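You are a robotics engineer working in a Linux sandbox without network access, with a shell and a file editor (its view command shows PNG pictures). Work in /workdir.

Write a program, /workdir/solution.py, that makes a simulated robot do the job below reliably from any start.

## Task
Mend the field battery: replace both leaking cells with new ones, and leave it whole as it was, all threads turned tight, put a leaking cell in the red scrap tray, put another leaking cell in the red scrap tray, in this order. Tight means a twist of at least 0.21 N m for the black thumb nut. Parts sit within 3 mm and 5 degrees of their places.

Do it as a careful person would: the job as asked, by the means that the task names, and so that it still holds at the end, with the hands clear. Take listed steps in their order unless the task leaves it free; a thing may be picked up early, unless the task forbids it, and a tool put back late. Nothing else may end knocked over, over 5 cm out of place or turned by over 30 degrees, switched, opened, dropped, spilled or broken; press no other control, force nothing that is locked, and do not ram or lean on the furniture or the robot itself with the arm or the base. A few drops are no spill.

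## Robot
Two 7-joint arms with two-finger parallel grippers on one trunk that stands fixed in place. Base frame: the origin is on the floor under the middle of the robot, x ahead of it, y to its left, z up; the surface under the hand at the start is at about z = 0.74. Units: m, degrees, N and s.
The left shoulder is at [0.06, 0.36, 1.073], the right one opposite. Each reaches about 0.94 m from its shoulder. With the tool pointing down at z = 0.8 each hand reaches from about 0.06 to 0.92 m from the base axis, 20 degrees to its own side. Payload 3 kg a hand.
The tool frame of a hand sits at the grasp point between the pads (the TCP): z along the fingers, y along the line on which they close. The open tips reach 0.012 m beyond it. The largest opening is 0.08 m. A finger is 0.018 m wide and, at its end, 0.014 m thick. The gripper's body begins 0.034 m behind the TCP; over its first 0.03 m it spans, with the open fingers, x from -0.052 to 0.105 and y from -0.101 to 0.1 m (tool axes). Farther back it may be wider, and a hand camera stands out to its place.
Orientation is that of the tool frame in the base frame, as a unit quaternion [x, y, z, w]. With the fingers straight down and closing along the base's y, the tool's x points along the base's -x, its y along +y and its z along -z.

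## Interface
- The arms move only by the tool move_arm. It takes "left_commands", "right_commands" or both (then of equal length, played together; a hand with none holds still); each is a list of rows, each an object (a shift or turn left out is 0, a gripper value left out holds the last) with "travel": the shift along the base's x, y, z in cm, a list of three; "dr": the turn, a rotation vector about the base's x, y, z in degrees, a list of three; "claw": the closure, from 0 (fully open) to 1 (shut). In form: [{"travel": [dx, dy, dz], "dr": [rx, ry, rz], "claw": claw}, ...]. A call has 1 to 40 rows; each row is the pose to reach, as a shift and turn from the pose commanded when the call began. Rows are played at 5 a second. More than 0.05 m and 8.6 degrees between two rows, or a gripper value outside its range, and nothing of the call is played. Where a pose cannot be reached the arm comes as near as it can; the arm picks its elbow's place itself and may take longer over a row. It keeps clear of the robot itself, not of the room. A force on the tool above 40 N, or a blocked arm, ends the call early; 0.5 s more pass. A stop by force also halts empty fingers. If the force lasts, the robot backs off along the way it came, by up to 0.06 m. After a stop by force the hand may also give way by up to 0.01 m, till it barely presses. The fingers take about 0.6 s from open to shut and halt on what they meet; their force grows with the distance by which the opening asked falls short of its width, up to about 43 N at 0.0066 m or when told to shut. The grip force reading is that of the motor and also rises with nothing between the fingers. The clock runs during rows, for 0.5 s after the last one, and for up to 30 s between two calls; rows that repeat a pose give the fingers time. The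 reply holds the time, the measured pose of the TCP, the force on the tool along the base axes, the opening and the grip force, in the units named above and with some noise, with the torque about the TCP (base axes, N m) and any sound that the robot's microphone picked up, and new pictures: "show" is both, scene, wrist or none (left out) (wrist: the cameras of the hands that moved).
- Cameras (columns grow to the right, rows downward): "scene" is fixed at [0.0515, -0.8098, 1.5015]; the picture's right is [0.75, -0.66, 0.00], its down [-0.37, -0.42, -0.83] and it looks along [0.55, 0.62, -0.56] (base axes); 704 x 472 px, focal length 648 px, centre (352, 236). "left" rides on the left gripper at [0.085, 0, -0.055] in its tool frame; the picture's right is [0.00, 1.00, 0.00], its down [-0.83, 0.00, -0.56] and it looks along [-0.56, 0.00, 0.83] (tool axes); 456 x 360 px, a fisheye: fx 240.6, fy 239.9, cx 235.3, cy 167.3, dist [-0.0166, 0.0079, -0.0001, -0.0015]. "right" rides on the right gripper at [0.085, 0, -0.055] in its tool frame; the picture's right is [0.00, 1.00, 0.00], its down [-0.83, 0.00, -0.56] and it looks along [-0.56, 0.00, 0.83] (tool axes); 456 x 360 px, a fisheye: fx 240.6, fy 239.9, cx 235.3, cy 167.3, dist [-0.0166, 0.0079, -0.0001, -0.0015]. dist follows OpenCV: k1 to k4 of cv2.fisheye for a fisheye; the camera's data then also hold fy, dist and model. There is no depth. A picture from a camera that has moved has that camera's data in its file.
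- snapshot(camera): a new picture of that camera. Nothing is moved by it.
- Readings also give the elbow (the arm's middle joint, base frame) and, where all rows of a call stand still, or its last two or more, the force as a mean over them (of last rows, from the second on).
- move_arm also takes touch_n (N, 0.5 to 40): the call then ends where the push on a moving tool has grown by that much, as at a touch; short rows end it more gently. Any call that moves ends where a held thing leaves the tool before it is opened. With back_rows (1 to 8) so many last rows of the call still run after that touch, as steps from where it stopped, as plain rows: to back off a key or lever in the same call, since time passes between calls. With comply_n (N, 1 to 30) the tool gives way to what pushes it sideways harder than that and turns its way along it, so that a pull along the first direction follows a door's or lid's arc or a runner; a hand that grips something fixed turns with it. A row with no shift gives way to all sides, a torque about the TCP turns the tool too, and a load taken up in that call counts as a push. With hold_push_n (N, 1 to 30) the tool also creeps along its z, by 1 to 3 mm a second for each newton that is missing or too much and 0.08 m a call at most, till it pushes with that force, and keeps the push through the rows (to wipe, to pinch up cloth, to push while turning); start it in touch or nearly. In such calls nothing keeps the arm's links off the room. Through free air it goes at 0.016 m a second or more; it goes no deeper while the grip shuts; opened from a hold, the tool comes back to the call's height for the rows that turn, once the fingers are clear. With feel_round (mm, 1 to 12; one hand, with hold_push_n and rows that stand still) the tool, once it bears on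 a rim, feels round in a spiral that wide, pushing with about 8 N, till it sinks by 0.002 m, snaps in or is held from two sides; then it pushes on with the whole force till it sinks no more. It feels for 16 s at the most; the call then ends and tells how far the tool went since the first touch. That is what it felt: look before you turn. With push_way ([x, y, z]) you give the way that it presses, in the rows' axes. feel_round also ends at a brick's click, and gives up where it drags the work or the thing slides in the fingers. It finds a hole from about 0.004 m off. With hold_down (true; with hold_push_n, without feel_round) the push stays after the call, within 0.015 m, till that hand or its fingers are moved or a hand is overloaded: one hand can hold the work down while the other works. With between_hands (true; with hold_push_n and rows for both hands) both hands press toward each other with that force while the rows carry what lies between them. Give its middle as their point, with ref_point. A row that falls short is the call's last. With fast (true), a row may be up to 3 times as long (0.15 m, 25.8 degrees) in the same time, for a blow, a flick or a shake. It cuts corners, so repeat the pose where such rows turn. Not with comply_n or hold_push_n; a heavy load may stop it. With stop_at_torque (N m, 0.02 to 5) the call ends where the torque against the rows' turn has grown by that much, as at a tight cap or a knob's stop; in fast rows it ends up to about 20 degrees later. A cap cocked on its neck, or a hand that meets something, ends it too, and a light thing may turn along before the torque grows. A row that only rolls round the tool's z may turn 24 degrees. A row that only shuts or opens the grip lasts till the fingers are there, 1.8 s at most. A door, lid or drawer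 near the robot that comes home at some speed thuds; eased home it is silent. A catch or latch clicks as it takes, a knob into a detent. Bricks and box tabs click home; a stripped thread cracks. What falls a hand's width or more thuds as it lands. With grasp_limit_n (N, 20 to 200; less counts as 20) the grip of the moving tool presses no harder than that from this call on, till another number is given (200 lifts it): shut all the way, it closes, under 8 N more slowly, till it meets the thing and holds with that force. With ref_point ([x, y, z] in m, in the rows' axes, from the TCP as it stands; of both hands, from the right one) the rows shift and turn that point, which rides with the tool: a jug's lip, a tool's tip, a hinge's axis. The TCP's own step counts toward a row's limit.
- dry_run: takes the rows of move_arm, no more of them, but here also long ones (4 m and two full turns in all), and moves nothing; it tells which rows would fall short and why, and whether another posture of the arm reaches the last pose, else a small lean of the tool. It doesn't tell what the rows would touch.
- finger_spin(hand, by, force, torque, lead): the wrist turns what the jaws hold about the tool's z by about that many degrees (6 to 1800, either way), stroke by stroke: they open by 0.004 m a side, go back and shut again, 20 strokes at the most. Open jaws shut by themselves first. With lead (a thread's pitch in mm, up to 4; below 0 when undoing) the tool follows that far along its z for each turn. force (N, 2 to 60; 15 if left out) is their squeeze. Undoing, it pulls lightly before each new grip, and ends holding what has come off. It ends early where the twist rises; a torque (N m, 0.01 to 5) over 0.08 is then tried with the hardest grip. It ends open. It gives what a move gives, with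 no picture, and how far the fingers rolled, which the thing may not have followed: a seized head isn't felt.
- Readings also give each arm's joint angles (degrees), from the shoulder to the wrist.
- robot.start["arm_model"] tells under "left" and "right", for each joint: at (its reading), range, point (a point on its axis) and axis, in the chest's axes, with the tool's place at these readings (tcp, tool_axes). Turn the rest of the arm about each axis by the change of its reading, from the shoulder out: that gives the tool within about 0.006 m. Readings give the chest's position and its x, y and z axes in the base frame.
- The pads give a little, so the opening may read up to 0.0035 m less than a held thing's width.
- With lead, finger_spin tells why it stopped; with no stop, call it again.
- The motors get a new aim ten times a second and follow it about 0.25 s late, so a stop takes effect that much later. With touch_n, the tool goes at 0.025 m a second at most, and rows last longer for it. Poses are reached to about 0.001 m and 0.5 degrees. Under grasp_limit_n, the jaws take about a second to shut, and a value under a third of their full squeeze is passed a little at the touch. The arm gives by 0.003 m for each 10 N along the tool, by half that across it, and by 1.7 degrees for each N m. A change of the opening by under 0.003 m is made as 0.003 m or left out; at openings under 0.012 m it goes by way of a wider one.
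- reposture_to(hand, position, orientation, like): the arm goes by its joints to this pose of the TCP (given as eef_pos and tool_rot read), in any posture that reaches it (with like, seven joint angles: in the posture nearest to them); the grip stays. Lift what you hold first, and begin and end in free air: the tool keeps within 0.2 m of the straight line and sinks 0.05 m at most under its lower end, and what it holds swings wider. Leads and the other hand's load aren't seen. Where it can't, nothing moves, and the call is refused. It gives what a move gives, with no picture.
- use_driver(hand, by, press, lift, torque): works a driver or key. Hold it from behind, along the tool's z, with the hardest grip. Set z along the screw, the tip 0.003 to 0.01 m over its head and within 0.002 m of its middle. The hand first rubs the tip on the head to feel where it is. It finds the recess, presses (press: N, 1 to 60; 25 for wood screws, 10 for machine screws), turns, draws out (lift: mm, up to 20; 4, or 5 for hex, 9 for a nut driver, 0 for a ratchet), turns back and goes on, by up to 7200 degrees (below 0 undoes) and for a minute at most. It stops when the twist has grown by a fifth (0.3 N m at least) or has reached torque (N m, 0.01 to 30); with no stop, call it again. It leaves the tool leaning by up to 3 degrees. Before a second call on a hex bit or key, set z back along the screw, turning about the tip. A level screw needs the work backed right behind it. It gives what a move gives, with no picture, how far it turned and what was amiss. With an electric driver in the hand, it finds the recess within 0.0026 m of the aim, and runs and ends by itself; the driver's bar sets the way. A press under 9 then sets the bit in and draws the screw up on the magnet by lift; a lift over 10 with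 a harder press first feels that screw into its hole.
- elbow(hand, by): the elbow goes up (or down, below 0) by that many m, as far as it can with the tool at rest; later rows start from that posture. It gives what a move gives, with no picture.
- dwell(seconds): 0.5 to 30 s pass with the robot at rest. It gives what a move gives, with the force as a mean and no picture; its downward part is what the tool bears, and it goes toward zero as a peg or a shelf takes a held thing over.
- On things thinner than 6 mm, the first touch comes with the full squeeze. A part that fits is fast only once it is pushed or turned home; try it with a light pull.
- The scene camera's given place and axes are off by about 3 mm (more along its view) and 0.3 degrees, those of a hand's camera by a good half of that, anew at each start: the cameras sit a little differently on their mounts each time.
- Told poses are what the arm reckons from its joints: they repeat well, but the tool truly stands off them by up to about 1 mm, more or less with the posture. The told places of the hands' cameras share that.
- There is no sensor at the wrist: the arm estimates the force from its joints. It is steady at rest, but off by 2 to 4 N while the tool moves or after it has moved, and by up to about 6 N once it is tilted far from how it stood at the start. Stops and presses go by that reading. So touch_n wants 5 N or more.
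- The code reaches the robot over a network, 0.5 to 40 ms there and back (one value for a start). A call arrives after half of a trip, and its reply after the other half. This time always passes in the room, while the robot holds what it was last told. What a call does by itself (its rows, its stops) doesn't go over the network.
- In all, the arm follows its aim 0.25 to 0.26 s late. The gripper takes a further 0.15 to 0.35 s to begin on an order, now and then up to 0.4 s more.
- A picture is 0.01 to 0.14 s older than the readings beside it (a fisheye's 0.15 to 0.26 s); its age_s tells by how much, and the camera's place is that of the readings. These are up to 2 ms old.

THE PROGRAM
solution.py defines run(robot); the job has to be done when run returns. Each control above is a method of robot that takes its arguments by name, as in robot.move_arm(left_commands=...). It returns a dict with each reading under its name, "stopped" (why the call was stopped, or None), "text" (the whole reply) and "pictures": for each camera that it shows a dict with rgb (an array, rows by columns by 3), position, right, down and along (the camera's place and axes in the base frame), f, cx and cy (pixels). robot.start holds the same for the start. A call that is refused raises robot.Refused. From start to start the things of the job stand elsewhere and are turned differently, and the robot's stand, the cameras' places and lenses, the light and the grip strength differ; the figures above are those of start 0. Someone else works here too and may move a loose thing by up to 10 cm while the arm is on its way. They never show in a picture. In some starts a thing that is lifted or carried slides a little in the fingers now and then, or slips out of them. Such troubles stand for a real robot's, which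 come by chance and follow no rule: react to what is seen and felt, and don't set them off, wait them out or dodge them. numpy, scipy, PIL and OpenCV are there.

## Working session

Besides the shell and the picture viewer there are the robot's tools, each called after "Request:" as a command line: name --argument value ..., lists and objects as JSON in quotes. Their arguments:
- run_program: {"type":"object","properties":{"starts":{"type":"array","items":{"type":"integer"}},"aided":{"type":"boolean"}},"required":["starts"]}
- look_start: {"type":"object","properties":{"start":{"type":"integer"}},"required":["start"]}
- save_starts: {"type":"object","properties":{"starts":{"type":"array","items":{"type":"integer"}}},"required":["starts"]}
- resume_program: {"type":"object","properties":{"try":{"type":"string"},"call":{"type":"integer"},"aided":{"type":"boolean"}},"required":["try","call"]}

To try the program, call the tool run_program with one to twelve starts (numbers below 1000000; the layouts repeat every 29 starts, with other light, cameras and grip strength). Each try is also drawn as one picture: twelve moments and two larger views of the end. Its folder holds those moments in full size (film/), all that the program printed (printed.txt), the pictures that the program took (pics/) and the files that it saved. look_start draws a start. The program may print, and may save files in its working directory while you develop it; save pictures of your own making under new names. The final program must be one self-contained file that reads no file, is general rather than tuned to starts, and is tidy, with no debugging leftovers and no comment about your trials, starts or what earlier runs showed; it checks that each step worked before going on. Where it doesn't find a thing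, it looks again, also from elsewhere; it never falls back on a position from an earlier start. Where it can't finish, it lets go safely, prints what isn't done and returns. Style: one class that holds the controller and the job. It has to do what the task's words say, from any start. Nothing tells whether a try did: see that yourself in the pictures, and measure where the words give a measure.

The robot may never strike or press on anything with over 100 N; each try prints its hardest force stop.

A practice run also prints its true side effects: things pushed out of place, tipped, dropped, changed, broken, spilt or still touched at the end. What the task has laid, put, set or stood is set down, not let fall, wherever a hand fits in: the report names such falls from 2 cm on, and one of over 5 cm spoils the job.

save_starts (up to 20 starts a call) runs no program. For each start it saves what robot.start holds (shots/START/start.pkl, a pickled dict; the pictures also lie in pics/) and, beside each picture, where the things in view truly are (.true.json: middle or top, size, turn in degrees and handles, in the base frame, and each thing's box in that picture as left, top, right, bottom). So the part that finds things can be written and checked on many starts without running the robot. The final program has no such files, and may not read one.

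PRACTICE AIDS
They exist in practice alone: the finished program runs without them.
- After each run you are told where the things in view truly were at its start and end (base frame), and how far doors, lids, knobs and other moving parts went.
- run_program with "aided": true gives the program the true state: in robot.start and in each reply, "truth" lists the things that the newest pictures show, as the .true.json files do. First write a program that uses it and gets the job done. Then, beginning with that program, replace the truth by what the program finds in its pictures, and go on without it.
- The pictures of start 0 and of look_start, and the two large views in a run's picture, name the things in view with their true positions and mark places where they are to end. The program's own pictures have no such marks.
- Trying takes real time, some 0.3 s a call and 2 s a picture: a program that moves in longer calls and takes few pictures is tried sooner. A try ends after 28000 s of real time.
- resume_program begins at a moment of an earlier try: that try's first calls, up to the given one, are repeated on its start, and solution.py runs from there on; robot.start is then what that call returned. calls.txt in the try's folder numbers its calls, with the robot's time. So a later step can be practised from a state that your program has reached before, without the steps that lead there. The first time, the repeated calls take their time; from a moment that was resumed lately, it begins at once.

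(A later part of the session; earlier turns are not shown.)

```bash
cd /workdir && cat src/d_job.py
```

```text
    # ------------------------------------------------------------------ keeping the model true

    def survey(self, outlooks):
        """Pictures of the whole bench, from both hands if they are free."""
        views = []
        for hand in [self.hand] if self.held else sorted(SIDES, key=lambda hand: hand != self.hand):
            self.use(hand)
            if not self.held:
                self.open_to(OPEN)
            for x, y, z, pitch in outlooks:
                self.travel((x, SIDES[hand] * y, z), (0, pitch, 0))
                views.append(self.look())
        self.map_bench(views)
        return views

    def inspect(self, pos):
        """Pictures of a place from all sides."""
        self.use(self.nearest_hand(pos))
        self.open_to(OPEN)
        views = []
        for yaw in sorted(self.yaws(0, 90, 330), reverse=bool(self.angles()[0] > WRIST_MIDDLE[self.hand])):
            above = np.array([*pos[:2], BENCH + .19]) - self.yawed(yaw) @ (.02, 0, 0)
            if self.can_reach(above, np.array([yaw, 0, 0])):
                self.travel(above, (yaw, 0, 0))
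                views.append(self.look())
        return views

    def find(self, groups, views, within=None, near=None):
        """Finds each group in the views, or else in further ones from other places."""
        looked_further = False
        for group in groups:
            while not self.search(views, group, self.bench_top() if within is None else within, near=near):
                if looked_further:
                    raise RuntimeError(f"the {group[0].kind} is nowhere to be seen")
                views, looked_further = views + self.survey(MORE_OUTLOOKS), True
            self.things += [thing for thing in group if thing not in self.things]
        return views

    def around(self, pos, radius):
        """The part of the bench near a place where a thing can have got to."""
        return self.bench_top(8) & (np.linalg.norm(GRID[..., :2] - pos[:2], axis=-1) < radius)

    def confirm(self, views, group):
        """Fits a group where it should be; in doubt, also looks for a better fit nearby in the newest view."""
        lead = group[0]
        pos, rot = lead.pos, lead.rot
        proof = self.proof(views, group, self.slack(lead, .004, 3))
        if proof > SURE_PROOF and (lead.perched or not lead.astray):
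            return
        if proof < LEAST_PROOF:
            self.put(group, pos, rot)
        to_beat = max(proof + .08, LEAST_PROOF)
        if not self.search(views[-1:], group, self.around(pos, .16), to_beat) and proof < LEAST_PROOF:
            lead.astray = True
            raise RuntimeError(f"the {lead.kind} is not where it was")

    def check_battery(self, view, *parts):
        """Fits the battery as a whole, then the given parts, which have some play, one by one."""
        self.confirm([view], self.battery)
        for part in parts:
            if self.proof([view], [part], self.slack(part, .001, .7)) < LEAST_PROOF:
                raise RuntimeError(f"the {part.kind} is not in its place")

    def note_grip(self, thing, width):
        self.held, self.grip = thing, self.grip_on(thing, self.surface(thing, .004)[0], *self.pose(), width)

    def check_grip(self, view):
        """Measures how the held thing sits in the fingers, for it may have slid or swung."""
        thing, axes = self.held, self.yawed(self.angles()[0])
        pos, rot, fits = thing.pos, thing.rot, []
        for swing, slid in product((0, 3), (0, .004, .008, .012)):
            self.put([thing], pos - slid * UP, rot)
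            proof = self.proof([view], [thing], np.array([.0003, .0003, .003, 0, swing, .2]), axes)
            fits.append((proof - 5 * slid - .02 * swing, thing.pos, thing.rot))
        proof, thing.pos, thing.rot = max(fits, key=lambda fit: fit[0])
        self.note_grip(thing, self.grip.width)
        return proof

    def recover(self, thing):
        """After a trouble: frees the hand and finds out where everything is now."""
        if self.held:
            self.rise()
            self.park(thing.pos)
        self.open_to(max(self.width(), PARTS[thing.kind].width + .016))
        self.rise()
        views = self.inspect(thing.pos) + self.survey(OUTLOOKS)
        if thing in self.battery:
            self.battery.remove(thing)
            thing.astray = True
        self.things.remove(thing)
        try:
            for group in [self.battery] + [[other] for other in self.things if other not in self.battery]:
                lead, pos, rot = group[0], group[0].pos, group[0].rot
                if self.proof(self.nearest_views(views, pos), group, self.slack(lead, .003, 3)) < LEAST_PROOF:
                    self.put(group, pos, rot)
                    self.search(views, group, self.around(pos, .16))
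        finally:
            self.things.append(thing)
        if not self.is_seated(thing, views):
            thing.astray = True
            self.find([[thing]], views, self.around(thing.pos, .6), near=thing.pos)

    def is_seated(self, thing, views):
        """Whether a part is in its place on the battery; if so, notes that."""
        if thing.seat is None or any(part.seat == thing.seat and PARTS[part.kind] is PARTS[thing.kind]
                                     for part in self.battery[1:]):
            return False
        pos, rot, place = thing.pos, thing.rot, self.seat_place(thing)
        if np.linalg.norm((pos - place)[:2]) < .06:
            thing.perched, fits = True, []
            for lower in (0, .0075) if thing.kind == "nut" else (0,):
                self.put([thing], place - lower * UP, self.battery[0].rot @ (LEVEL if rot[2, 2] > 0 else FLIPPED))
                proof = self.proof(self.nearest_views(views, place), [thing], self.slack(thing, .002, 2))
                fits.append((proof, thing.pos, thing.rot))
            proof, thing.pos, thing.rot = max(fits, key=lambda fit: fit[0])
            off = thing.pos - place
            if proof > SURE_PROOF and max(np.linalg.norm(off[:2]), off[2]) < .003 and abs(thing.rot[2, 2]) > .997:
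                self.settle(thing, BENCH)
                thing.pos = place + min(off[2], 0) * UP * (thing.kind == "nut")
                thing.astray = thing.perched = False
                self.battery.append(thing)
                return True
        self.put([thing], pos, rot)
        return False

    # ------------------------------------------------------------------ taking and putting

    def stays(self, thing, views, limit):
        """Fits a thing to the views, and tells whether it lies about as it was thought to."""
        pos, rot = thing.pos, thing.rot
        if thing in self.battery:
            self.check_battery(views[-1], thing)
        else:
            self.confirm(views, [thing])
        turned = 0 if self.round_from_above(thing) else np.linalg.norm(thing.rot[:, 0] - rot[:, 0])
        return np.linalg.norm(thing.pos - pos) < limit and max(turned, np.linalg.norm(thing.rot[:, 2] - rot[:, 2])) < .25

    def overlook(self, bar):
        """Finds the bar in a picture that shows both its ends, which those from close by do not."""
        yaw = min(self.yaws(self.heading(bar.rot[:, 1]), 180), key=abs)
        self.travel(np.array([*bar.pos[:2], BENCH + .2]), (yaw, 0, 0))
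        bar.astray = True
        self.confirm([self.look()], [bar])

    def take(self, thing):
        """Grips a thing, after a look from above and another from close by."""
        def approach(above):
            turn = 0 if self.round_from_above(thing) else self.heading((thing.rot @ rot.T)[:, 0])
            goal = thing.pos + self.yawed(turn) @ (grasp.tcp - pos) + above * UP
            angles = grasp.angles + (turn, 0, 0)
            if above:
                self.go(np.array([*goal[:2], self.pose()[0][2]]), angles)
            if self.go(goal, angles, touch=8) and self.pose()[0][2] > goal[2] + .004:
                raise RuntimeError(f"something is in the way to the {thing.kind}")

        if thing.kind == "bar" and thing not in self.battery:
            self.overlook(thing)
        for _ in range(5):
            self.rise()
            grasp, pos, rot = self.choose_grasp(thing), thing.pos, thing.rot
            self.travel(grasp.tcp + .06 * UP, grasp.angles)
            self.open_to(grasp.opening)
            views = [self.look()]
            if self.stays(thing, views, .012):
                approach(.028)
                if self.stays(thing, views + [self.look()], .006):
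                    break
        else:
            raise RuntimeError(f"the {thing.kind} keeps moving")
        approach(0)
        if thing.kind == "nut" and thing in self.battery:
            self.unscrew(thing)
        self.shut()
        self.hold(thing, grasp.width)

    def hold(self, thing, width):
        """Checks that the shut fingers hold the thing, notes how, and lifts it."""
        if abs(self.width() - width) > .004:
            raise RuntimeError(f"the fingers missed the {thing.kind}")
        tcp, tool = self.pose()
        closing = tool[:, 1] @ thing.rot
        if abs(closing[2]) > .7 or thing.kind in ("link", "bar") and abs(closing[1]) > .7:
            squared = np.round(closing / np.abs(closing).max() * .51)
        else:
            squared = closing * (1, 1, 0)
        thing.rot = thing.rot @ Rotation.align_vectors([closing], [squared])[0].as_matrix()
        thing.pos = thing.pos - tool[:, 1] * ((thing.pos - tcp) @ tool[:, 1])
        self.proof([self.look()], [thing], np.array([.0005, .0003, .0005, 0, 0, .3]), self.yawed(self.angles()[0]))
        thing.astray = thing.perched = False
        self.note_grip(thing, width)
        if thing in self.battery:
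            self.battery.remove(thing)
        if self.lift(PARTS[thing.kind].sink + .004, touch=25):
            raise RuntimeError(f"the {thing.kind} does not come free")
        self.rise()

    def let_go(self):
        """Opens the fingers, draws the hand up and takes a picture of what it left."""
        self.open_to(self.grip.width + .016)
        self.lift(.03)
        return self.look()

    def set_down(self, spot, yaw):
        """Lowers the held thing till it rests on a level surface at a spot, and lets go."""
        thing, (tcp, angles) = self.held, self.landing_pose(spot, yaw)
        touched = self.go(tcp + .008 * UP, angles, touch=8) or self.lift(-.022, touch=6, pace=.0015)
        if not touched or self.pose()[0][2] > tcp[2] + .015:
            self.shunned.append(spot[None])
            raise RuntimeError(f"the {thing.kind} does not come to rest where it should")
        thing.astray = self.grip.tilt > 10
        self.settle(thing, spot[2])
        self.confirm([self.let_go()], [thing])

    def settle(self, thing, floor):
        """Notes that a thing comes to rest on a level surface in the way that is nearest to how it is held."""
        rest, height, _ = min(RESTS[thing.kind], key=lambda rest: abs(rest[0][2, 2] - thing.rot[2, 2]))
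        flat = 2 if abs(rest[2, 2]) < .5 else 0
        thing.rot = self.yawed(self.heading(thing.rot[:, flat]) - self.heading(rest[:, flat])) @ rest
        thing.pos = np.array([*thing.pos[:2], floor + height])

    def park(self, goal):
        spot, yaw = self.parking_spot(goal)
        self.travel(*self.landing_pose(spot, yaw))
        self.check_grip(self.look())
        self.set_down(spot, yaw)

    def seat_place(self, thing):
        """Where a part belongs; a link belongs midway over its two cells."""
        holder = self.battery[0]
        place = holder.pos + holder.rot @ (thing.seat, 0, PARTS[thing.kind].seat)
        cells = [t.pos for t in self.battery if "cell" in t.kind and abs(t.seat - thing.seat) < .03]
        if thing.kind == "link":
            place[:2] = np.mean(cells + [place], 0)[:2]
        return place

    def seat(self):
        """Puts the held part in its place on the battery."""
        thing = self.held
        part, across = PARTS[thing.kind], self.battery[0].rot[:, 1]
        aside = -.07 * across * np.sign(across[0]) * (thing.kind == "bar")    # the bar hides what is right below it

        def aim(above, off=0):
            yaw = self.across_battery()
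            if thing.kind in ("link", "bar"):
                yaw -= (self.heading(thing.rot[:, 0]) - self.angles()[0] + 90) % 180 - 90
            return self.carrying_pose(self.seat_place(thing) + above * UP + off, yaw)

        def check():
            view = self.look()
            self.check_grip(view)
            self.check_battery(view)
            if not self.grip.ready:
                raise RuntimeError(f"the {thing.kind} has swung in the fingers")

        def gap():
            return thing.pos[2] - self.seat_place(thing)[2]

        self.travel(*aim(0, aside))
        check()
        self.travel(*aim(0, aside))
        for attempt in range(6):
            if self.go(*aim(part.sink + .006, aside), touch=8) and gap() > part.sink + .012:
                raise RuntimeError(f"something is in the way of the {thing.kind}")
            check()
            self.go(*aim(part.sink + .005), touch=8)
            self.lift(-part.sink - .01, touch=6, pace=.002)
            if gap() > .0025 and attempt and thing.kind != "bar":
                self.play([{}] * 3, hold_push_n=8, feel_round=3)
            if gap() < .0025:
                break
            self.lift(part.sink + .006 - gap())
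        else:
            raise RuntimeError(f"the {thing.kind} does not go into its place")
        self.settle(thing, BENCH)
        thing.pos = self.seat_place(thing)
        self.battery.append(thing)
        self.check_battery(self.let_go(), thing)

    def scrap(self, tray):
        """Looks at the tray from beside it, and stands the held cell in it, clear of its walls and contents."""
        thing = self.held
        for _ in range(3):
            was, away = tray.pos, self.heading(thing.pos - tray.pos)
            yaw = min(self.yaws(away + 90, 180), key=lambda yaw: abs(yaw - self.angles()[0]))
            self.travel(tray.pos + self.yawed(away) @ (.11, 0, .16), (yaw, 0, 0))
            view = self.look()
            self.check_grip(view)
            self.confirm([view], [tray])
            if np.linalg.norm(tray.pos - was) < .02:
                break
        inside = [t.pos for t in self.things if t.kind == "leaking cell" and t is not thing and self.in_tray(t, tray)]
        spots = [tray.pos + tray.rot @ (x, 0, TRAY_FLOOR) for x in (-.027, .027)]
        spot = max(spots, key=lambda spot: min([np.linalg.norm(spot - pos) for pos in inside], default=1))
        yaw = self.landing_yaw(spot, self.yaws(), self.obstacles(thing), -.004)
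        if yaw is None:
            raise RuntimeError("there is no room for the hand over the tray")
        self.travel(self.pose()[0], self.landing_pose(spot, yaw)[1])
        self.go(*self.landing_pose(spot + .08 * UP, yaw))
        self.set_down(spot, yaw)
        if not self.in_tray(thing, tray):
            raise RuntimeError("the leaking cell is not in the tray")

    @staticmethod
    def in_tray(thing, tray):
        return bool((np.abs((thing.pos - tray.pos) @ tray.rot) < (.052, .042, .03)).all())

    def bring(self, thing, goal, deliver=None):
        """Takes a thing and delivers it, or else parks it upright on its way to where goal tells.

        A thing that has fallen over, or lies where only the other hand reaches, is parked first.
        After each trouble it finds out where everything is and tries again.
        """
        troubled = False
        for _ in range(10):
            try:
                if troubled:
                    self.recover(thing)
                troubled, hand = False, self.nearest_hand(thing.pos, goal())
                direct = max(self.stretch(hand, thing.pos), self.stretch(hand, goal())) < REACH
                self.use(hand if direct else self.nearest_hand(thing.pos))
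                self.take(thing)
                if deliver and direct and self.grip.ready:
                    return deliver()
                self.park(goal())
                if not deliver and abs(thing.rot[2, 2]) > .9:
                    return None
            except RuntimeError as trouble:
                print(f"Trouble: {trouble}.")
                troubled = True
        raise RuntimeError(f"the {thing.kind} could not be put in place")

    def install(self, part):
        self.bring(part, lambda: self.seat_place(part), self.seat)

    # ------------------------------------------------------------------ the thumb nuts

    def stroke(self, nut, way, force):
        """Turns a nut by one stroke of the wrist: way is 1 to undo it, -1 to do it up."""
        self.wind_back(nut, way)
        self.shut(force)
        if abs(self.width() - PARTS["nut"].width) > .004:
            raise RuntimeError("the fingers missed the nut")
        rise = max(way * STROKE / 360 * THREAD_PITCH, self.battery[0].pos[2] + NUT_HOME - nut.pos[2])
        self.twist(way * STROKE, rise)
        nut.pos = nut.pos + rise * UP

    def wind_back(self, nut, way):
        """Brings the open fingers round the nut to where a stroke begins."""
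        if self.width() < PARTS["nut"].width + .008:
            self.open_to(PARTS["nut"].width + .012)
        yaw = WRIST_MIDDLE[self.hand] - way * STROKE / 2
        self.twist(yaw - self.angles()[0])
        self.go(nut.pos + PARTS["nut"].grasp * UP, np.array([yaw, 0, 0]))

    def unscrew(self, nut):
        """Spins a nut up its stud till it is off the thread and between the fingers."""
        top = self.seat_place(nut)[2]
        while nut.pos[2] < top - .0005:
            self.stroke(nut, 1, FULL_GRIP)
        for _ in range(2):
            self.wind_back(nut, 0)
            self.receive(self.ask("finger_spin", hand=self.hand, by=-720, force=25, lead=-1000 * THREAD_PITCH))
            if "come off" in (self.state["stopped"] or ""):
                nut.pos = self.pose()[0] - PARTS["nut"].grasp * UP
                return
        self.wind_back(nut, 0)      # a nut that only rested on the thread gives no such sign
        proof = self.proof([self.look()], [nut], np.array([.0005, .0005, .003, 0, 0, 0]))
        if proof < SURE_PROOF or nut.pos[2] < top - .002:
            raise RuntimeError("the nut does not come off its stud")

    def twist_felt(self):
        """Turns a nut on in short steps, till the fingers slip on it if it is home, and returns the peak twist."""
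        self.shut()
        twists = []
        for _ in range(8):
            self.twist(-20)
            twists.append(self.torque())
        return float(np.mean(sorted(twists)[-3:]))

    def tighten(self, nut):
        """Runs a nut down its stud and tightens it. The torque reading's zero is taken while it runs freely."""
        home, idle = self.battery[0].pos[2] + NUT_HOME, []
        self.go(nut.pos + PARTS["nut"].grasp * UP, touch=8)
        while nut.pos[2] > home + 1e-5:
            self.stroke(nut, -1, 20)
            idle.append(self.torque())
        for _ in range(6):
            self.wind_back(nut, -1)
            twist = self.twist_felt() - np.median(idle)
            if twist > TIGHT:
                break
        self.open_to(PARTS["nut"].width + .016)
        self.lift(.03)
        if twist < TIGHT:
            raise RuntimeError(f"a nut bears only {twist:.2f} N m")
        print(f"A nut is tight at {twist:.2f} N m.")

    # ------------------------------------------------------------------ the job

    def model_battery(self):
        """The whole battery, not yet placed."""
        parts = [self.thing("holder", (0, 0, 0))]
        for kind, seats in (("new cell", POCKETS), ("link", LINKS), ("bar", (0,)), ("nut", STUDS)):
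            for seat in seats:
                parts.append(self.thing(kind, (seat, 0, NUT_HOME if kind == "nut" else PARTS[kind].seat)))
                parts[-1].seat = seat
        return parts

    def calibrate(self):
        """Measures where the hand's camera truly sits, from views of the battery with the wrist turned."""
        side, holder, views = SIDES[self.hand], self.battery[0], []
        outward = holder.rot[:, 0] * side * np.sign(holder.rot[1, 0])
        for out, height, turn in ((.03, .19, 0), (.11, .135, 0), (.1, .145, 90), (.08, .145, 180)):
            self.travel(holder.pos + out * outward + height * UP, (-side * turn, 0, 0))
            views.append(self.look())
        others = [thing for thing in self.things if thing not in self.battery]
        slack = self.slack(holder, .004, 2)
        if self.refine(views, self.battery, others, slack, mount=True, reaches=(10, 8, 6, 4, 3, 2.5, 2, 2)) < .6:
            raise RuntimeError("the battery is not where it was")

    def read_cells(self):
        """Tells from the front which cells leak, and by the rings round the pockets which way up each goes."""
        holder = self.battery[0]
        self.travel(holder.pos + (-.05, 0, .135), (0, 0, 0))
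        view = self.look()
        self.check_battery(view)
        angle = np.radians(np.arange(0, 360, 6))
        circle = np.c_[np.cos(angle), np.sin(angle), np.zeros(len(angle))]

        def warm(points):
            colours = self.colours_at(view, points[self.in_sight(view, points, self.things)])
            return np.sum(colours & WARM > 0) > np.sum(colours & BLUE > 0)

        for cell in self.parts("new cell"):
            foot = np.array([*cell.pos[:2], holder.pos[2]])
            cell.rot = LEVEL if warm(foot + .0205 * circle + .0325 * UP) else FLIPPED
            if warm(np.concatenate([foot + .0165 * circle + z * UP for z in (.037, .041, .045)])):
                cell.kind, cell.solids = "leaking cell", SOLIDS["leaking cell"]

    def parts(self, kind):
        return [thing for thing in self.battery if thing.kind == kind]

    def take_stock(self):
        """Finds the battery, the tray and the spare cells. Returns the tray and the spares."""
        for hand in SIDES:
            self.hand = hand
            self.retire()
        self.battery = self.model_battery()
        loose = [self.thing(kind, (0, 0, 0)) for kind in ("tray", "new cell", "new cell")]
        self.find([self.battery] + [[thing] for thing in loose], self.survey(OUTLOOKS))
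        self.read_cells()
        for hand in sorted(SIDES, key=lambda hand: hand != self.hand):
            self.use(hand)
            self.calibrate()
        return loose[0], loose[1:]

    def mend(self, spares):
        """Opens the battery, swaps the leaking cells and closes it again. Returns the leaking cells."""
        leaking = self.parts("leaking cell")
        if len(leaking) != len(spares):
            raise RuntimeError(f"{len(leaking)} cells seem to leak, not {len(spares)}")
        nuts = sorted(self.parts("nut"), key=lambda nut: self.nearest_hand(nut.pos) != self.hand)
        covers = self.parts("bar") + [link for link in self.parts("link")
                                      if any(abs(cell.seat - link.seat) < .03 for cell in leaking)]
        ways_up = [np.sign(cell.rot[2, 2]) for cell in leaking]
        for part in nuts + covers:
            self.bring(part, lambda: self.seat_place(part))
        for cell in leaking:
            self.bring(cell, lambda: self.tray.pos)
        for cell, way_up in zip(leaking, ways_up):
            spare = max(spares, key=lambda spare: spare.rot[2, 2] * way_up)
            spares.remove(spare)
            spare.seat, spare.way_up = cell.seat, way_up
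            self.install(spare)
        for part in covers[::-1]:
            self.install(part)
        for nut in sorted(nuts, key=lambda nut: self.nearest_hand(self.seat_place(nut)) != self.hand):
            self.bring(nut, lambda: self.seat_place(nut), lambda: (self.seat(), self.tighten(nut)))
        return leaking

    def run(self):
        to_do = ["mend the battery", "put a leaking cell in the tray", "put another leaking cell in the tray"]
        try:
            self.tray, spares = self.take_stock()
            leaking = self.mend(spares)
            to_do.pop(0)
            for cell in leaking:
                self.bring(cell, lambda: self.tray.pos, lambda: self.scrap(self.tray))
                to_do.pop(0)
        except RuntimeError as trouble:
            print(f"Giving up: {trouble}.")
        try:
            if self.held:
                self.park(self.held.pos)
            self.retire()
        except RuntimeError as trouble:
            print(f"Trouble: {trouble}.")
        print("Not done: " + "; ".join(to_do) + "." if to_do else "The battery is mended and both cells are in the tray.")


def run(robot):
    BatteryMender(robot).run()
```

```bash
cd /workdir && cat src/z_dev.py x_drop.py dr.py lg.sh ov.py
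```

```text
# ---- development logging (not part of the final program) ----
import pickle, copy, traceback, time


class Dev(BatteryMender):
    NAMES = {"new cell": "blue dry cell", "leaking cell": "leaking cell", "nut": "black thumb nut", "link": "yellow cell link",
             "bar": "clamp bar", "tray": "red scrap tray", "holder": "clamp bar"}

    def __init__(self, robot):
        super().__init__(robot)
        self.log = open("log.txt", "w"); self.n = 0; self.truth = None; self.shots = []; self.quiet = 0
        dev = self

        class Spy:
            Refused = robot.Refused
            start = robot.start

            def __getattr__(s, name):
                def call(**kw):
                    r = getattr(robot, name)(**kw)
                    dev.n += 1
                    if name == "snapshot":
                        dev.truth = r.get("truth")
                    elif name == "dry_run":
                        if "short" in r["text"]: dev.say("  dry " + r["text"][:150])
                    else:
                        extra = [x for x in r["text"].split("\n") if not x.startswith(("t:", "left_", "right_", "chest", "left joints", "right joints", "stops so far"))]
                        h = dev.hand
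                        opt = {k: v for k, v in kw.items() if not k.endswith("commands") and k != "hand"}
                        rows = kw.get(h + "_commands", [{}])
                        ang = np.round(Rotation.from_matrix(Rotation.from_quat(r[h + "_tool_rot"]).as_matrix() @ TOOL_DOWN).as_euler("ZYX", degrees=True), 1).tolist()
                        dev.say(f"  {name[:4]} {h[0]} t{r['t']} {len(rows)}r {np.round(rows[-1].get('travel', []), 2).tolist()} {rows[-1].get('claw', '')} {opt or ''} -> {r[h + '_eef_pos']} {ang} F{r[h + '_wrist_force']} T{r[h + '_ft_torque'][2]} w{r[h + '_grip_width']} j7 {r[h + '_joint angles'][6]} {extra or ''}")
                    return r
                return call
        self.robot = Spy()

    def say(self, text):
        self.log.write(f"{self.n} {text}\n"); self.log.flush()

    def err(self, t):
        T = [x for x in self.truth or [] if x["name"] == self.NAMES[t.kind] and "centre" in x]
        if not T or t.kind == "holder": return ""
        c = t.pos + t.rot[:, 2] * (.0115 if t.kind == "link" else 0)
        x = min(T, key=lambda x: np.linalg.norm(x["centre"] - c))
        return f"err {np.round((c - x['centre']) * 1000, 1).tolist()} tilt {x['tilt']}"

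    def look(self):
        v = super().look()
        self.shots.append(dict(n=self.n, hand=self.hand, pose=self.pose(), width=self.width(), things=copy.deepcopy(self.things), truth=self.truth,
                               battery=[self.things.index(t) for t in self.battery if t in self.things], held=self.things.index(self.held) if self.held in self.things else None,
                               mount=copy.deepcopy(self.mount), hue=dict(self.bench_hue), position=v.told["position"], t=self.state["t"]))
        self.say(f"  look #{len(self.shots) - 1}")
        return v

    def proof(self, views, group, slack, axes=LEVEL):
        was = group[0].pos
        p = super().proof(views, group, slack, axes)
        if not self.quiet:
            t = group[0]
            self.say(f"  fit {t.kind} {p:.2f} at {np.round(t.pos, 4).tolist()} h{self.heading(t.rot[:, 0]):.1f} up {t.rot[2, 2]:.1f} moved {np.round((t.pos - was) * 1000, 1).tolist()} {self.err(t)}")
        return p

    def search(self, views, group, *a, **k):
        self.quiet += 1; t0 = time.process_time()
        ok = super().search(views, group, *a, **k)
        t = group[0]; was = t.pos, t.rot
        p = self.proof(self.nearest_views(views, t.pos), group, np.zeros(6)); self.put(group, *was)
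        self.quiet -= 1
        self.say(f"search {t.kind} {ok} {p:.2f} {'PERCHED ' * t.perched}{np.round(t.pos, 4).tolist()} up {t.rot[2, 2]:.2f} {self.err(t)} {time.process_time() - t0:.1f}s")
        return ok

    def is_seated(self, thing, views):
        r = super().is_seated(thing, views)
        self.say(f"seated {thing.kind} {r} {self.err(thing)}")
        return r

    def check_grip(self, view):
        self.quiet += 1
        p = super().check_grip(view)
        self.quiet -= 1
        self.say(f"  grip {self.held.kind} {p:.2f} {np.round(self.grip.pos * 1000, 1).tolist()} pitch {self.grip.pitch:.1f} tilt {self.grip.tilt:.1f} {self.err(self.held)}")
        return p

    def choose_grasp(self, thing):
        t0 = time.process_time(); g = super().choose_grasp(thing)
        self.say(f"  grasp {np.round((g.tcp - thing.pos) * 1000).tolist()} {np.round(g.angles).tolist()} w{g.width} o{g.opening:.3f} easy {g.easy} merit {g.merit:.3f} {time.process_time() - t0:.1f}s")
        return g

    def run(self):
        try:
            super().run()
        except Exception:
            self.say(traceback.format_exc()); raise
        finally:
            pickle.dump([{**s, "things": [vars(t) for t in s["things"]]} for s in self.shots], open("shots.pkl", "wb"))
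            np.save("bare.npy", self.bare)
            print("t", self.state["t"], "cpu", round(time.process_time()))


def _traced(name):
    def method(self, *a, **k):
        self.say(f"{name} {' '.join(getattr(x, 'kind', '') for x in a)} {self.held.kind if self.held else ''} [{self.hand}] t{self.state['t']}")
        try:
            return getattr(BatteryMender, name)(self, *a, **k)
        except RuntimeError as e:
            self.say(f"!! {name}: {e}"); raise
    return method


for _name in ("take", "park", "seat", "scrap", "tighten", "unscrew", "recover", "calibrate", "read_cells", "drag"):
    if hasattr(BatteryMender, _name): setattr(Dev, _name, _traced(_name))


def run(robot):
    Dev(robot).run()


class Dropper(Dev):
    """Practice only: lets go at random while carrying, to exercise the recovery."""
    MEAN = {"nut": 25, "bar": 10, "link": 8, "new cell": 14, "leaking cell": 40}
    KINDS = ("nut", "bar", "link", "new cell", "leaking cell")

    def __init__(self, robot):
        super().__init__(robot)
        self.rng = np.random.default_rng(); self.count = {}

    def play(self, rows, **options):
        t = self.held
        if t and t.kind in self.KINDS and "travel" in rows[0] and len(rows) > 1 and options.get("touch_n") != 6 and self.count.get(id(t), 0) < 3:
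            k = int(self.rng.exponential(self.MEAN[t.kind] * (1 if np.linalg.norm((self.pose()[0] - self.battery[0].pos)[:2] * (1, .5)) < .11 else 2.5)) / .25)
            if k < len(rows):
                self.count[id(t)] = self.count.get(id(t), 0) + 1
                rows = [dict(r) for r in rows[:k + 3]]
                rows[k]["claw"] = float(max(0, 1 - (self.grip.width + .005) / OPEN))
                self.state = self.ask("move_arm", **{self.hand + "_commands": rows})
                self.say(f"DROP {t.kind} at {np.round(self.pose()[0] - self.battery[0].pos, 3).tolist()} from battery")
                return super().play([{"claw": 1.0}])
        return super().play(rows, **options)


def run(robot):
    Dropper(robot).run()
# python3 dr.py 024 [start] : drops and what followed
import sys,glob,re
for d in sorted(glob.glob(f'runs/{sys.argv[1]}_start'+(sys.argv[2] if len(sys.argv)>2 else '*')),key=lambda d:int(d.split('start')[1])):
    try: L=open(d+'/log.txt').read().split('\n')
    except FileNotFoundError: continue
    print('==',d[5:]); last=None; want=0; n=0; shot=0
    for l in L:
        w=l.split()
        if len(w)<2: continue
        if w[1]=='look': shot=w[2]
        t=re.sub(r'\s+',' ',l).replace(', ',',')
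        if w[1]=='DROP': print(t.replace(' from battery','')); want=1; n=0; last='slipped'
        elif w[1]=='!!':
            key=t.split(': ',1)[1]
            if key!=last and not ('slipped' in key and last=='slipped') and n<5: print('   ',t[:100],shot); n+=1
            last=key; want=1
        elif w[1]=='search' and want and n<5: print('       ',t[:130],shot); want=0; last=None
        elif w[1]=='seated' and want and 'True' in t: print('       ',t[:130],shot); want=0; last=None
        elif w[1].startswith('Trace'): print('CRASH',L[-3:])
        if 'passed its limit' in l or 'crack' in l: print(w[0],'FORCE STOP/CRACK')
#!/bin/bash
# lg.sh run from to [m]  (m: with moves)
if [ "$4" = m ]; then awk -v a=$2 -v b=$3 '$1>=a && $1<=b' runs/$1/log.txt | sed 's/move //; s/  */ /g; s/, /,/g' | cut -c1-170
else awk -v a=$2 -v b=$3 '$1>=a && $1<=b' runs/$1/log.txt | grep -v "^[0-9]*   \(move\|dry\)" | sed 's/  */ /g; s/, /,/g' | cut -c1-150; fi
# python3 ov.py RUN out.png cols zoom shot... : overlays of the model as it stood when the NEXT picture was taken (or 'p' suffix: prior)
from dev import *
import sys,types
def shots(run):
    S=pickle.load(open(run+'/shots.pkl','rb')); F=sorted(glob.glob(run+'/pics/*.png'),key=lambda f:int(f.split('/')[-1].split('_')[0])); F=F[len(F)-len(S):]
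    for s,f in zip(S,F): s['file']=f; s['run']=run
    return S
def restore(m,S,k):
    sh=S[k]; s=bare(m); s.mount=sh['mount']; s.bench_hue=dict(sh['hue']); s.hand=sh['hand']
    s.things=[types.SimpleNamespace(**{'way_up':0,'astray':False,'perched':False,**t,'identity':object(),'solids':m.SOLIDS[t['kind']]}) for t in sh['things']]; s.battery=[s.things[i] for i in sh['battery']]
    s.held=None if sh['held'] is None else s.things[sh['held']]
    s.pose=lambda:sh['pose']; s.width=lambda:sh['width']
    s.angles=lambda:Rot.from_matrix(sh['pose'][1]@m.TOOL_DOWN).as_euler('ZYX',degrees=True); s.grip=types.SimpleNamespace(width=sh['width']); s.shunned=[]; s.bare=np.load(sh['run']+'/bare.npy')
    return s,getview(s,sh)
def getview(s,sh): return s.make_view(load(sh['file']),sh['hand'],*sh['pose'],sh['width'])
if __name__=='__main__':
    m=module(); run=sys.argv[1]; S=shots(run); ims=[]; z=float(sys.argv[4])
    for a in sys.argv[5:]:
        k=int(a.rstrip('cr')); s,v=restore(m,S,k)
        im=cv2.resize(paint(v),None,fx=2,fy=2) if a.endswith('c') else overlay(s,v,[] if a.endswith('r') else [[t] for t in s.things if np.linalg.norm(t.pos-v.eye)<.45])
        im=cv2.resize(im,None,fx=z/2,fy=z/2,interpolation=cv2.INTER_AREA); cv2.putText(im,a,(5,20),0,.6,(255,255,0),2); ims.append(im)
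    sheet(ims,sys.argv[2],int(sys.argv[3]))
```

```bash
cd /workdir && python3 dr.py 025 | cut -c1-220
```

```text
== 025_start19
199 DROP link at [-0.231,0.272,0.032]
        227 search link True 0.73 [0.3521,0.2215,0.7465] up 1.00 err [-0.9,0.5,0.0] tilt 0 1.1s #39
355 DROP link at [-0.232,0.273,0.133]
        382 search link True 0.70 [0.3542,0.2185,0.7465] up 1.00 err [-0.8,-0.5,0.0] tilt 0 1.1s #78
397 DROP link at [0.0,0.001,0.133]
        423 seated link True err [0.1,1.2,-0.0] tilt 0 #90
460 DROP bar at [-0.184,0.0,0.032]
        487 search bar True 0.88 [0.4003,-0.0494,0.746] up 1.00 err [-0.7,0.6,-0.0] tilt 0 4.8s #108
508 DROP bar at [-0.005,0.0,0.118]
        535 search bar True 0.81 [0.5124,-0.0594,0.746] up 1.00 err [-0.6,0.6,-0.0] tilt 180 5.8s #122
    544 !! take: something is in the way to the bar #124
        570 search bar True 0.85 [0.5125,-0.0588,0.746] up 1.00 err [-0.5,1.2,-0.0] tilt 180 5.5s #132
    579 !! take: something is in the way to the bar #134
        605 search bar True 0.78 [0.5122,-0.0592,0.746] up 1.00 err [-0.8,0.8,-0.0] tilt 180 4.9s #142
    614 !! take: something is in the way to the bar #144
        640 search bar True 0.80 [0.5124,-0.0592,0.746] up 1.00 err [-0.6,0.8,-0.0] tilt 180 5.0s #152
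    649 !! take: something is in the way to the bar #154
        675 search bar True 0.83 [0.5124,-0.0593,0.746] up 1.00 err [-0.6,0.7,-0.0] tilt 180 5.3s #162
    684 !! take: something is in the way to the bar #164
== 025_start20
154 DROP nut at [-0.103,0.109,0.134]
        180 search nut True 0.84 PERCHED [0.5123,0.1766,0.7467] up -1.00 4.5s #28
225 DROP bar at [-0.203,0.014,0.134]
        251 search bar True 0.80 [0.4333,0.06,0.746] up 1.00 err [0.3,-1.0,-0.0] tilt 0 5.6s #46
289 DROP link at [-0.234,-0.29,0.133]
        316 search link True 0.85 [0.3849,-0.1969,0.7465] up 1.00 err [-0.1,0.1,0.0] tilt 0 1.1s #63
330 DROP link at [-0.184,-0.274,0.138]
        357 search link True 0.81 [0.3956,-0.2132,0.7465] up 1.00 err [-0.4,-0.2,0.0] tilt 0 1.2s #74
415 DROP leaking cell at [-0.218,0.444,0.138]
        441 search leaking cell True 0.83 [0.364,0.4943,0.7705] up 1.00 err [1.0,1.3,0.5] tilt 0 1.9s #96
458 DROP leaking cell at [-0.216,0.445,0.096]
        485 search leaking cell True 0.77 [0.3295,0.4669,0.7565] up 0.00 err [0.5,2.9,-0.5] tilt 90 2.0s #108
566 DROP new cell at [0.001,0.023,0.173]
        593 seated new cell True err [0.2,-1.3,0.3] tilt 0 #130
    921 !! take: the leaking cell slipped out of the fingers #175
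        946 search leaking cell True 0.77 [0.3778,0.6004,0.7705] up 1.00 err [1.8,-0.6,0.5] tilt 180 1.8s #183
== 025_start21
89 DROP nut at [-0.013,-0.175,0.134]
        115 search nut True 0.63 PERCHED [0.563,-0.1645,0.7466] up -0.86 err [-2.0,1.5,-1.4] tilt 180 4.3s #23
    116 !! take: the nut is out of reach #23
        141 search nut True 0.82 PERCHED [0.5652,-0.1667,0.7412] up 0.98 err [0.2,-0.7,-6.8] tilt 180 4.3s #31
    142 !! take: the nut is out of reach #31
        167 search nut True 0.79 PERCHED [0.5658,-0.1657,0.741] up 0.93 err [0.8,0.3,-7.0] tilt 180 4.4s #39
    168 !! take: the nut is out of reach #39
        193 search nut True 0.72 PERCHED [0.5646,-0.1667,0.7466] up -1.00 err [-0.4,-0.7,-1.4] tilt 180 4.4s #47
333 DROP leaking cell at [-0.001,-0.023,0.079]
377 DROP new cell at [0.097,-0.237,0.082]
        404 search new cell True 0.57 [0.6816,-0.1868,0.7755] up -1.00 err [0.6,0.2,-0.5] tilt 180 2.5s #88
418 DROP new cell at [-0.001,-0.023,0.17]
        445 search new cell True 0.63 [0.671,-0.006,0.7565] up 0.00 err [-0.0,0.0,-0.5] tilt 90 4.7s #99
    468 !! park: the new cell is not where it was #104
        494 search new cell True 0.76 [0.3765,-0.23,0.7695] up -1.00 err [0.5,0.0,-0.5] tilt 180 1.1s #112
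    509 !! seat: the holder is not where it was #116
511 DROP new cell at [-0.13,-0.154,0.172]
        537 search new cell True 0.74 [0.4953,-0.0636,0.77] up -1.00 err [0.3,-0.6,0.0] tilt 180 1.2s #124
    597 !! take: the new cell slipped out of the fingers #139
        624 search new cell True 0.78 [0.503,-0.0944,0.77] up 1.00 err [-0.0,0.6,-0.0] tilt 0 1.2s #147
635 DROP new cell at [-0.082,-0.145,0.072]
        663 search new cell True 0.78 [0.5026,-0.0948,0.7701] up 1.00 err [0.6,0.2,0.1] tilt 0 1.1s #158
726 DROP bar at [-0.07,0.001,0.135]
        752 search bar True 0.89 [0.5148,0.0493,0.746] up 1.00 err [-0.2,0.3,-0.0] tilt 0 5.4s #183
    761 !! take: something is in the way to the bar #185
        787 search bar True 0.86 [0.5147,0.0494,0.746] up 1.00 err [-0.3,0.4,-0.0] tilt 0 5.7s #193
    796 !! take: something is in the way to the bar #195
        822 search bar True 0.82 [0.5149,0.0493,0.746] up 1.00 err [-0.1,0.3,-0.0] tilt 0 5.4s #203
    831 !! take: something is in the way to the bar #205
        857 search bar True 0.85 [0.5148,0.0494,0.746] up 1.00 err [-0.2,0.4,-0.0] tilt 0 4.7s #213
    866 !! take: something is in the way to the bar #215
        892 search bar True 0.83 [0.5148,0.0493,0.746] up 1.00 err [-0.2,0.3,-0.0] tilt 0 5.3s #223
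    901 !! take: something is in the way to the bar #225
== 025_start22
177 DROP bar at [-0.184,0.097,0.09]
        204 search bar True 0.84 [0.4048,0.0979,0.746] up 1.00 err [-0.2,-0.1,-0.0] tilt 0 5.3s #34
    218 !! take: the bar slipped out of the fingers #38
        244 search bar True 0.88 [0.4047,0.0983,0.746] up 1.00 err [-0.3,0.3,-0.0] tilt 0 5.3s #46
    280 !! take: the link slipped out of the fingers #55
        306 search link True 0.81 [0.4809,-0.0176,0.7465] up 1.00 err [-0.1,-0.6,0.0] tilt 0 1.2s #63
    312 !! take: something is in the way to the link #64
        339 search link True 0.86 [0.481,-0.0176,0.7465] up 1.00 err [0.0,-0.6,0.0] tilt 0 1.2s #72
    345 !! take: something is in the way to the link #73
        372 search link True 0.86 [0.4807,-0.0175,0.7465] up 1.00 err [-0.3,-0.5,0.0] tilt 0 1.2s #81
    378 !! take: something is in the way to the link #82
== 025_start23
198 DROP link at [-0.236,0.254,0.035]
        225 search link True 0.82 [0.4,0.3056,0.7465] up 1.00 err [1.0,0.6,0.0] tilt 0 1.2s #39
    280 !! take: the leaking cell slipped out of the fingers #52
        305 seated leaking cell True err [8.1,-1.9,-15.7] tilt 20 #60
    314 !! take: something is in the way to the leaking cell #62
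        340 seated leaking cell True err [8.5,-0.5,-15.7] tilt 19 #70
    349 !! take: something is in the way to the leaking cell #72
        373 seated leaking cell True err [8.2,-0.6,-15.7] tilt 19 #79
    382 !! take: something is in the way to the leaking cell #81
        406 seated leaking cell True err [8.4,-0.3,-15.7] tilt 19 #88
    415 !! take: something is in the way to the leaking cell #90
        439 seated leaking cell True err [8.3,0.6,-15.7] tilt 19 #97
        472 seated leaking cell True err [8.6,0.4,-15.7] tilt 19 #106
        539 seated leaking cell True err [1.0,0.3,0.3] tilt 0 #124
== 025_start24
89 DROP nut at [-0.063,-0.142,0.134]
        115 search nut True 0.81 [0.6354,-0.1393,0.7475] up 1.00 err [-0.6,0.7,-0.5] tilt 0 2.5s #23
237 DROP link at [0.0,0.0,0.133]
        264 seated link True err [-0.3,0.0,-0.0] tilt 0 #49
297 DROP leaking cell at [0.001,-0.025,0.172]
        324 seated leaking cell True err [-0.7,0.3,0.3] tilt 180 #65
427 DROP link at [-0.083,0.078,0.134]
        453 search nut True 0.91 [0.5941,0.1552,0.7475] up 1.00 err [0.1,0.2,-0.5] tilt 0 0.8s #98
    461 !! take: something is in the way to the link #100
        488 search link True 0.79 [0.5549,0.1153,0.7465] up 1.00 err [-0.1,0.3,0.0] tilt 0 1.3s #108
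    496 !! take: something is in the way to the link #110
        523 search link True 0.78 [0.5548,0.1153,0.7465] up 1.00 err [-0.2,0.3,0.0] tilt 0 1.1s #118
    531 !! take: something is in the way to the link #120
        558 search link True 0.77 [0.5549,0.1154,0.7465] up 1.00 err [-0.1,0.4,0.0] tilt 0 1.2s #128
    567 !! take: something is in the way to the link #130
        593 search link True 0.77 [0.5548,0.1151,0.7465] up 1.00 err [-0.2,0.1,0.0] tilt 0 1.1s #138
    601 !! take: something is in the way to the link #140
```

```bash
cd /workdir && ls runs/025_start23 && cat runs/025_start23/printed.txt | tail -20 && grep -n "tighten\|^[0-9]* seat " runs/025_start23/log.txt | tail -8; cat tq.py; python3 tq.py runs/025_start23
```

```text
bare.npy
calls.txt
film
film.png
log.txt
pics
printed.txt
shots.pkl
solution.py
Trouble: the link slipped out of the fingers.
Trouble: the leaking cell slipped out of the fingers.
Trouble: something is in the way to the leaking cell.
Trouble: something is in the way to the leaking cell.
Trouble: something is in the way to the leaking cell.
Trouble: something is in the way to the leaking cell.
Trouble: something is in the way to the leaking cell.
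Trouble: something is in the way to the leaking cell.
Trouble: the fingers missed the leaking cell.
A nut is tight at 0.34 N m.
A nut is tight at 0.31 N m.
The battery is mended and both cells are in the tray.
t 1287.8 cpu 63
770:574 seat  new cell [right] t825.4
805:598 seat  new cell [left] t861.8
839:621 seat  link [left] t894.4
879:646 seat  bar [left] t928.9
913:669 seat  nut [left] t960.1
930:679 tighten nut  [left] t971.1
1020:764 seat  nut [right] t1102.4
1037:774 tighten nut  [right] t1113.2
# torque traces in tighten
import sys,re,glob
import numpy as np
for d in sys.argv[1:]:
    L=open(d+'/log.txt').read().split('\n'); on=False; cur=[]; k=0
    for l in L:
        w=l.split()
        if len(w)<2: continue
        if not l.split(' ',1)[1].startswith('  '):
            if cur: print('     ',force,len(cur),' '.join(f'{c:.2f}' for c in cur)); cur=[]
            on=w[1]=='tighten'
            if on: k+=1; print(d,l)
            if k>3: break
        elif on and 'move' in l:
            if 'grasp_limit' in l:
                if cur and len(cur)>3: print('     ',force,len(cur),' '.join(f'{c:.2f}' for c in cur))
                elif cur: print('      s',cur[0],end='')
                cur=[]; force=re.search(r"grasp_limit_n': (\d+)",l).group(1)
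            else: cur.append(float(re.search(r' T(\S+)',l).group(1)))
runs/025_start23 679 tighten nut  [left] t971.1
      s 0.45      20 4 0.20 0.17 0.06 0.11
      20 4 0.11 0.10 0.18 0.16
      20 4 0.24 0.22 0.12 0.05
      20 4 0.12 0.22 0.13 0.32
      20 4 0.24 0.23 0.12 0.09
      20 4 0.32 0.35 0.17 0.19
      20 4 0.22 0.13 0.23 0.27
      20 4 0.27 0.09 0.15 0.09
      20 4 0.33 0.22 0.16 0.12
      200 11 0.09 0.18 0.21 0.22 0.38 0.33 0.59 0.37 0.16 0.35 0.32
      200 12 0.64 0.34 0.50 0.52 0.58 0.48 0.34 0.48 0.25 0.20 0.24 0.12
runs/025_start23 774 tighten nut  [right] t1113.2
      s 0.12      20 4 0.11 0.09 -0.11 -0.06
      20 4 -0.01 -0.06 -0.08 -0.02
      20 4 0.10 0.02 -0.08 0.00
      20 4 0.10 -0.07 -0.04 -0.06
      20 4 0.24 0.01 0.01 0.06
      20 4 0.17 0.00 -0.08 -0.01
      20 4 -0.03 -0.07 -0.03 -0.08
      20 4 0.06 -0.08 -0.14 -0.15
      20 4 0.15 0.03 -0.02 -0.07
      200 12 0.21 0.24 0.34 0.36 0.16 0.45 0.41 0.12 -0.05 -0.16 -0.20 -0.03
```

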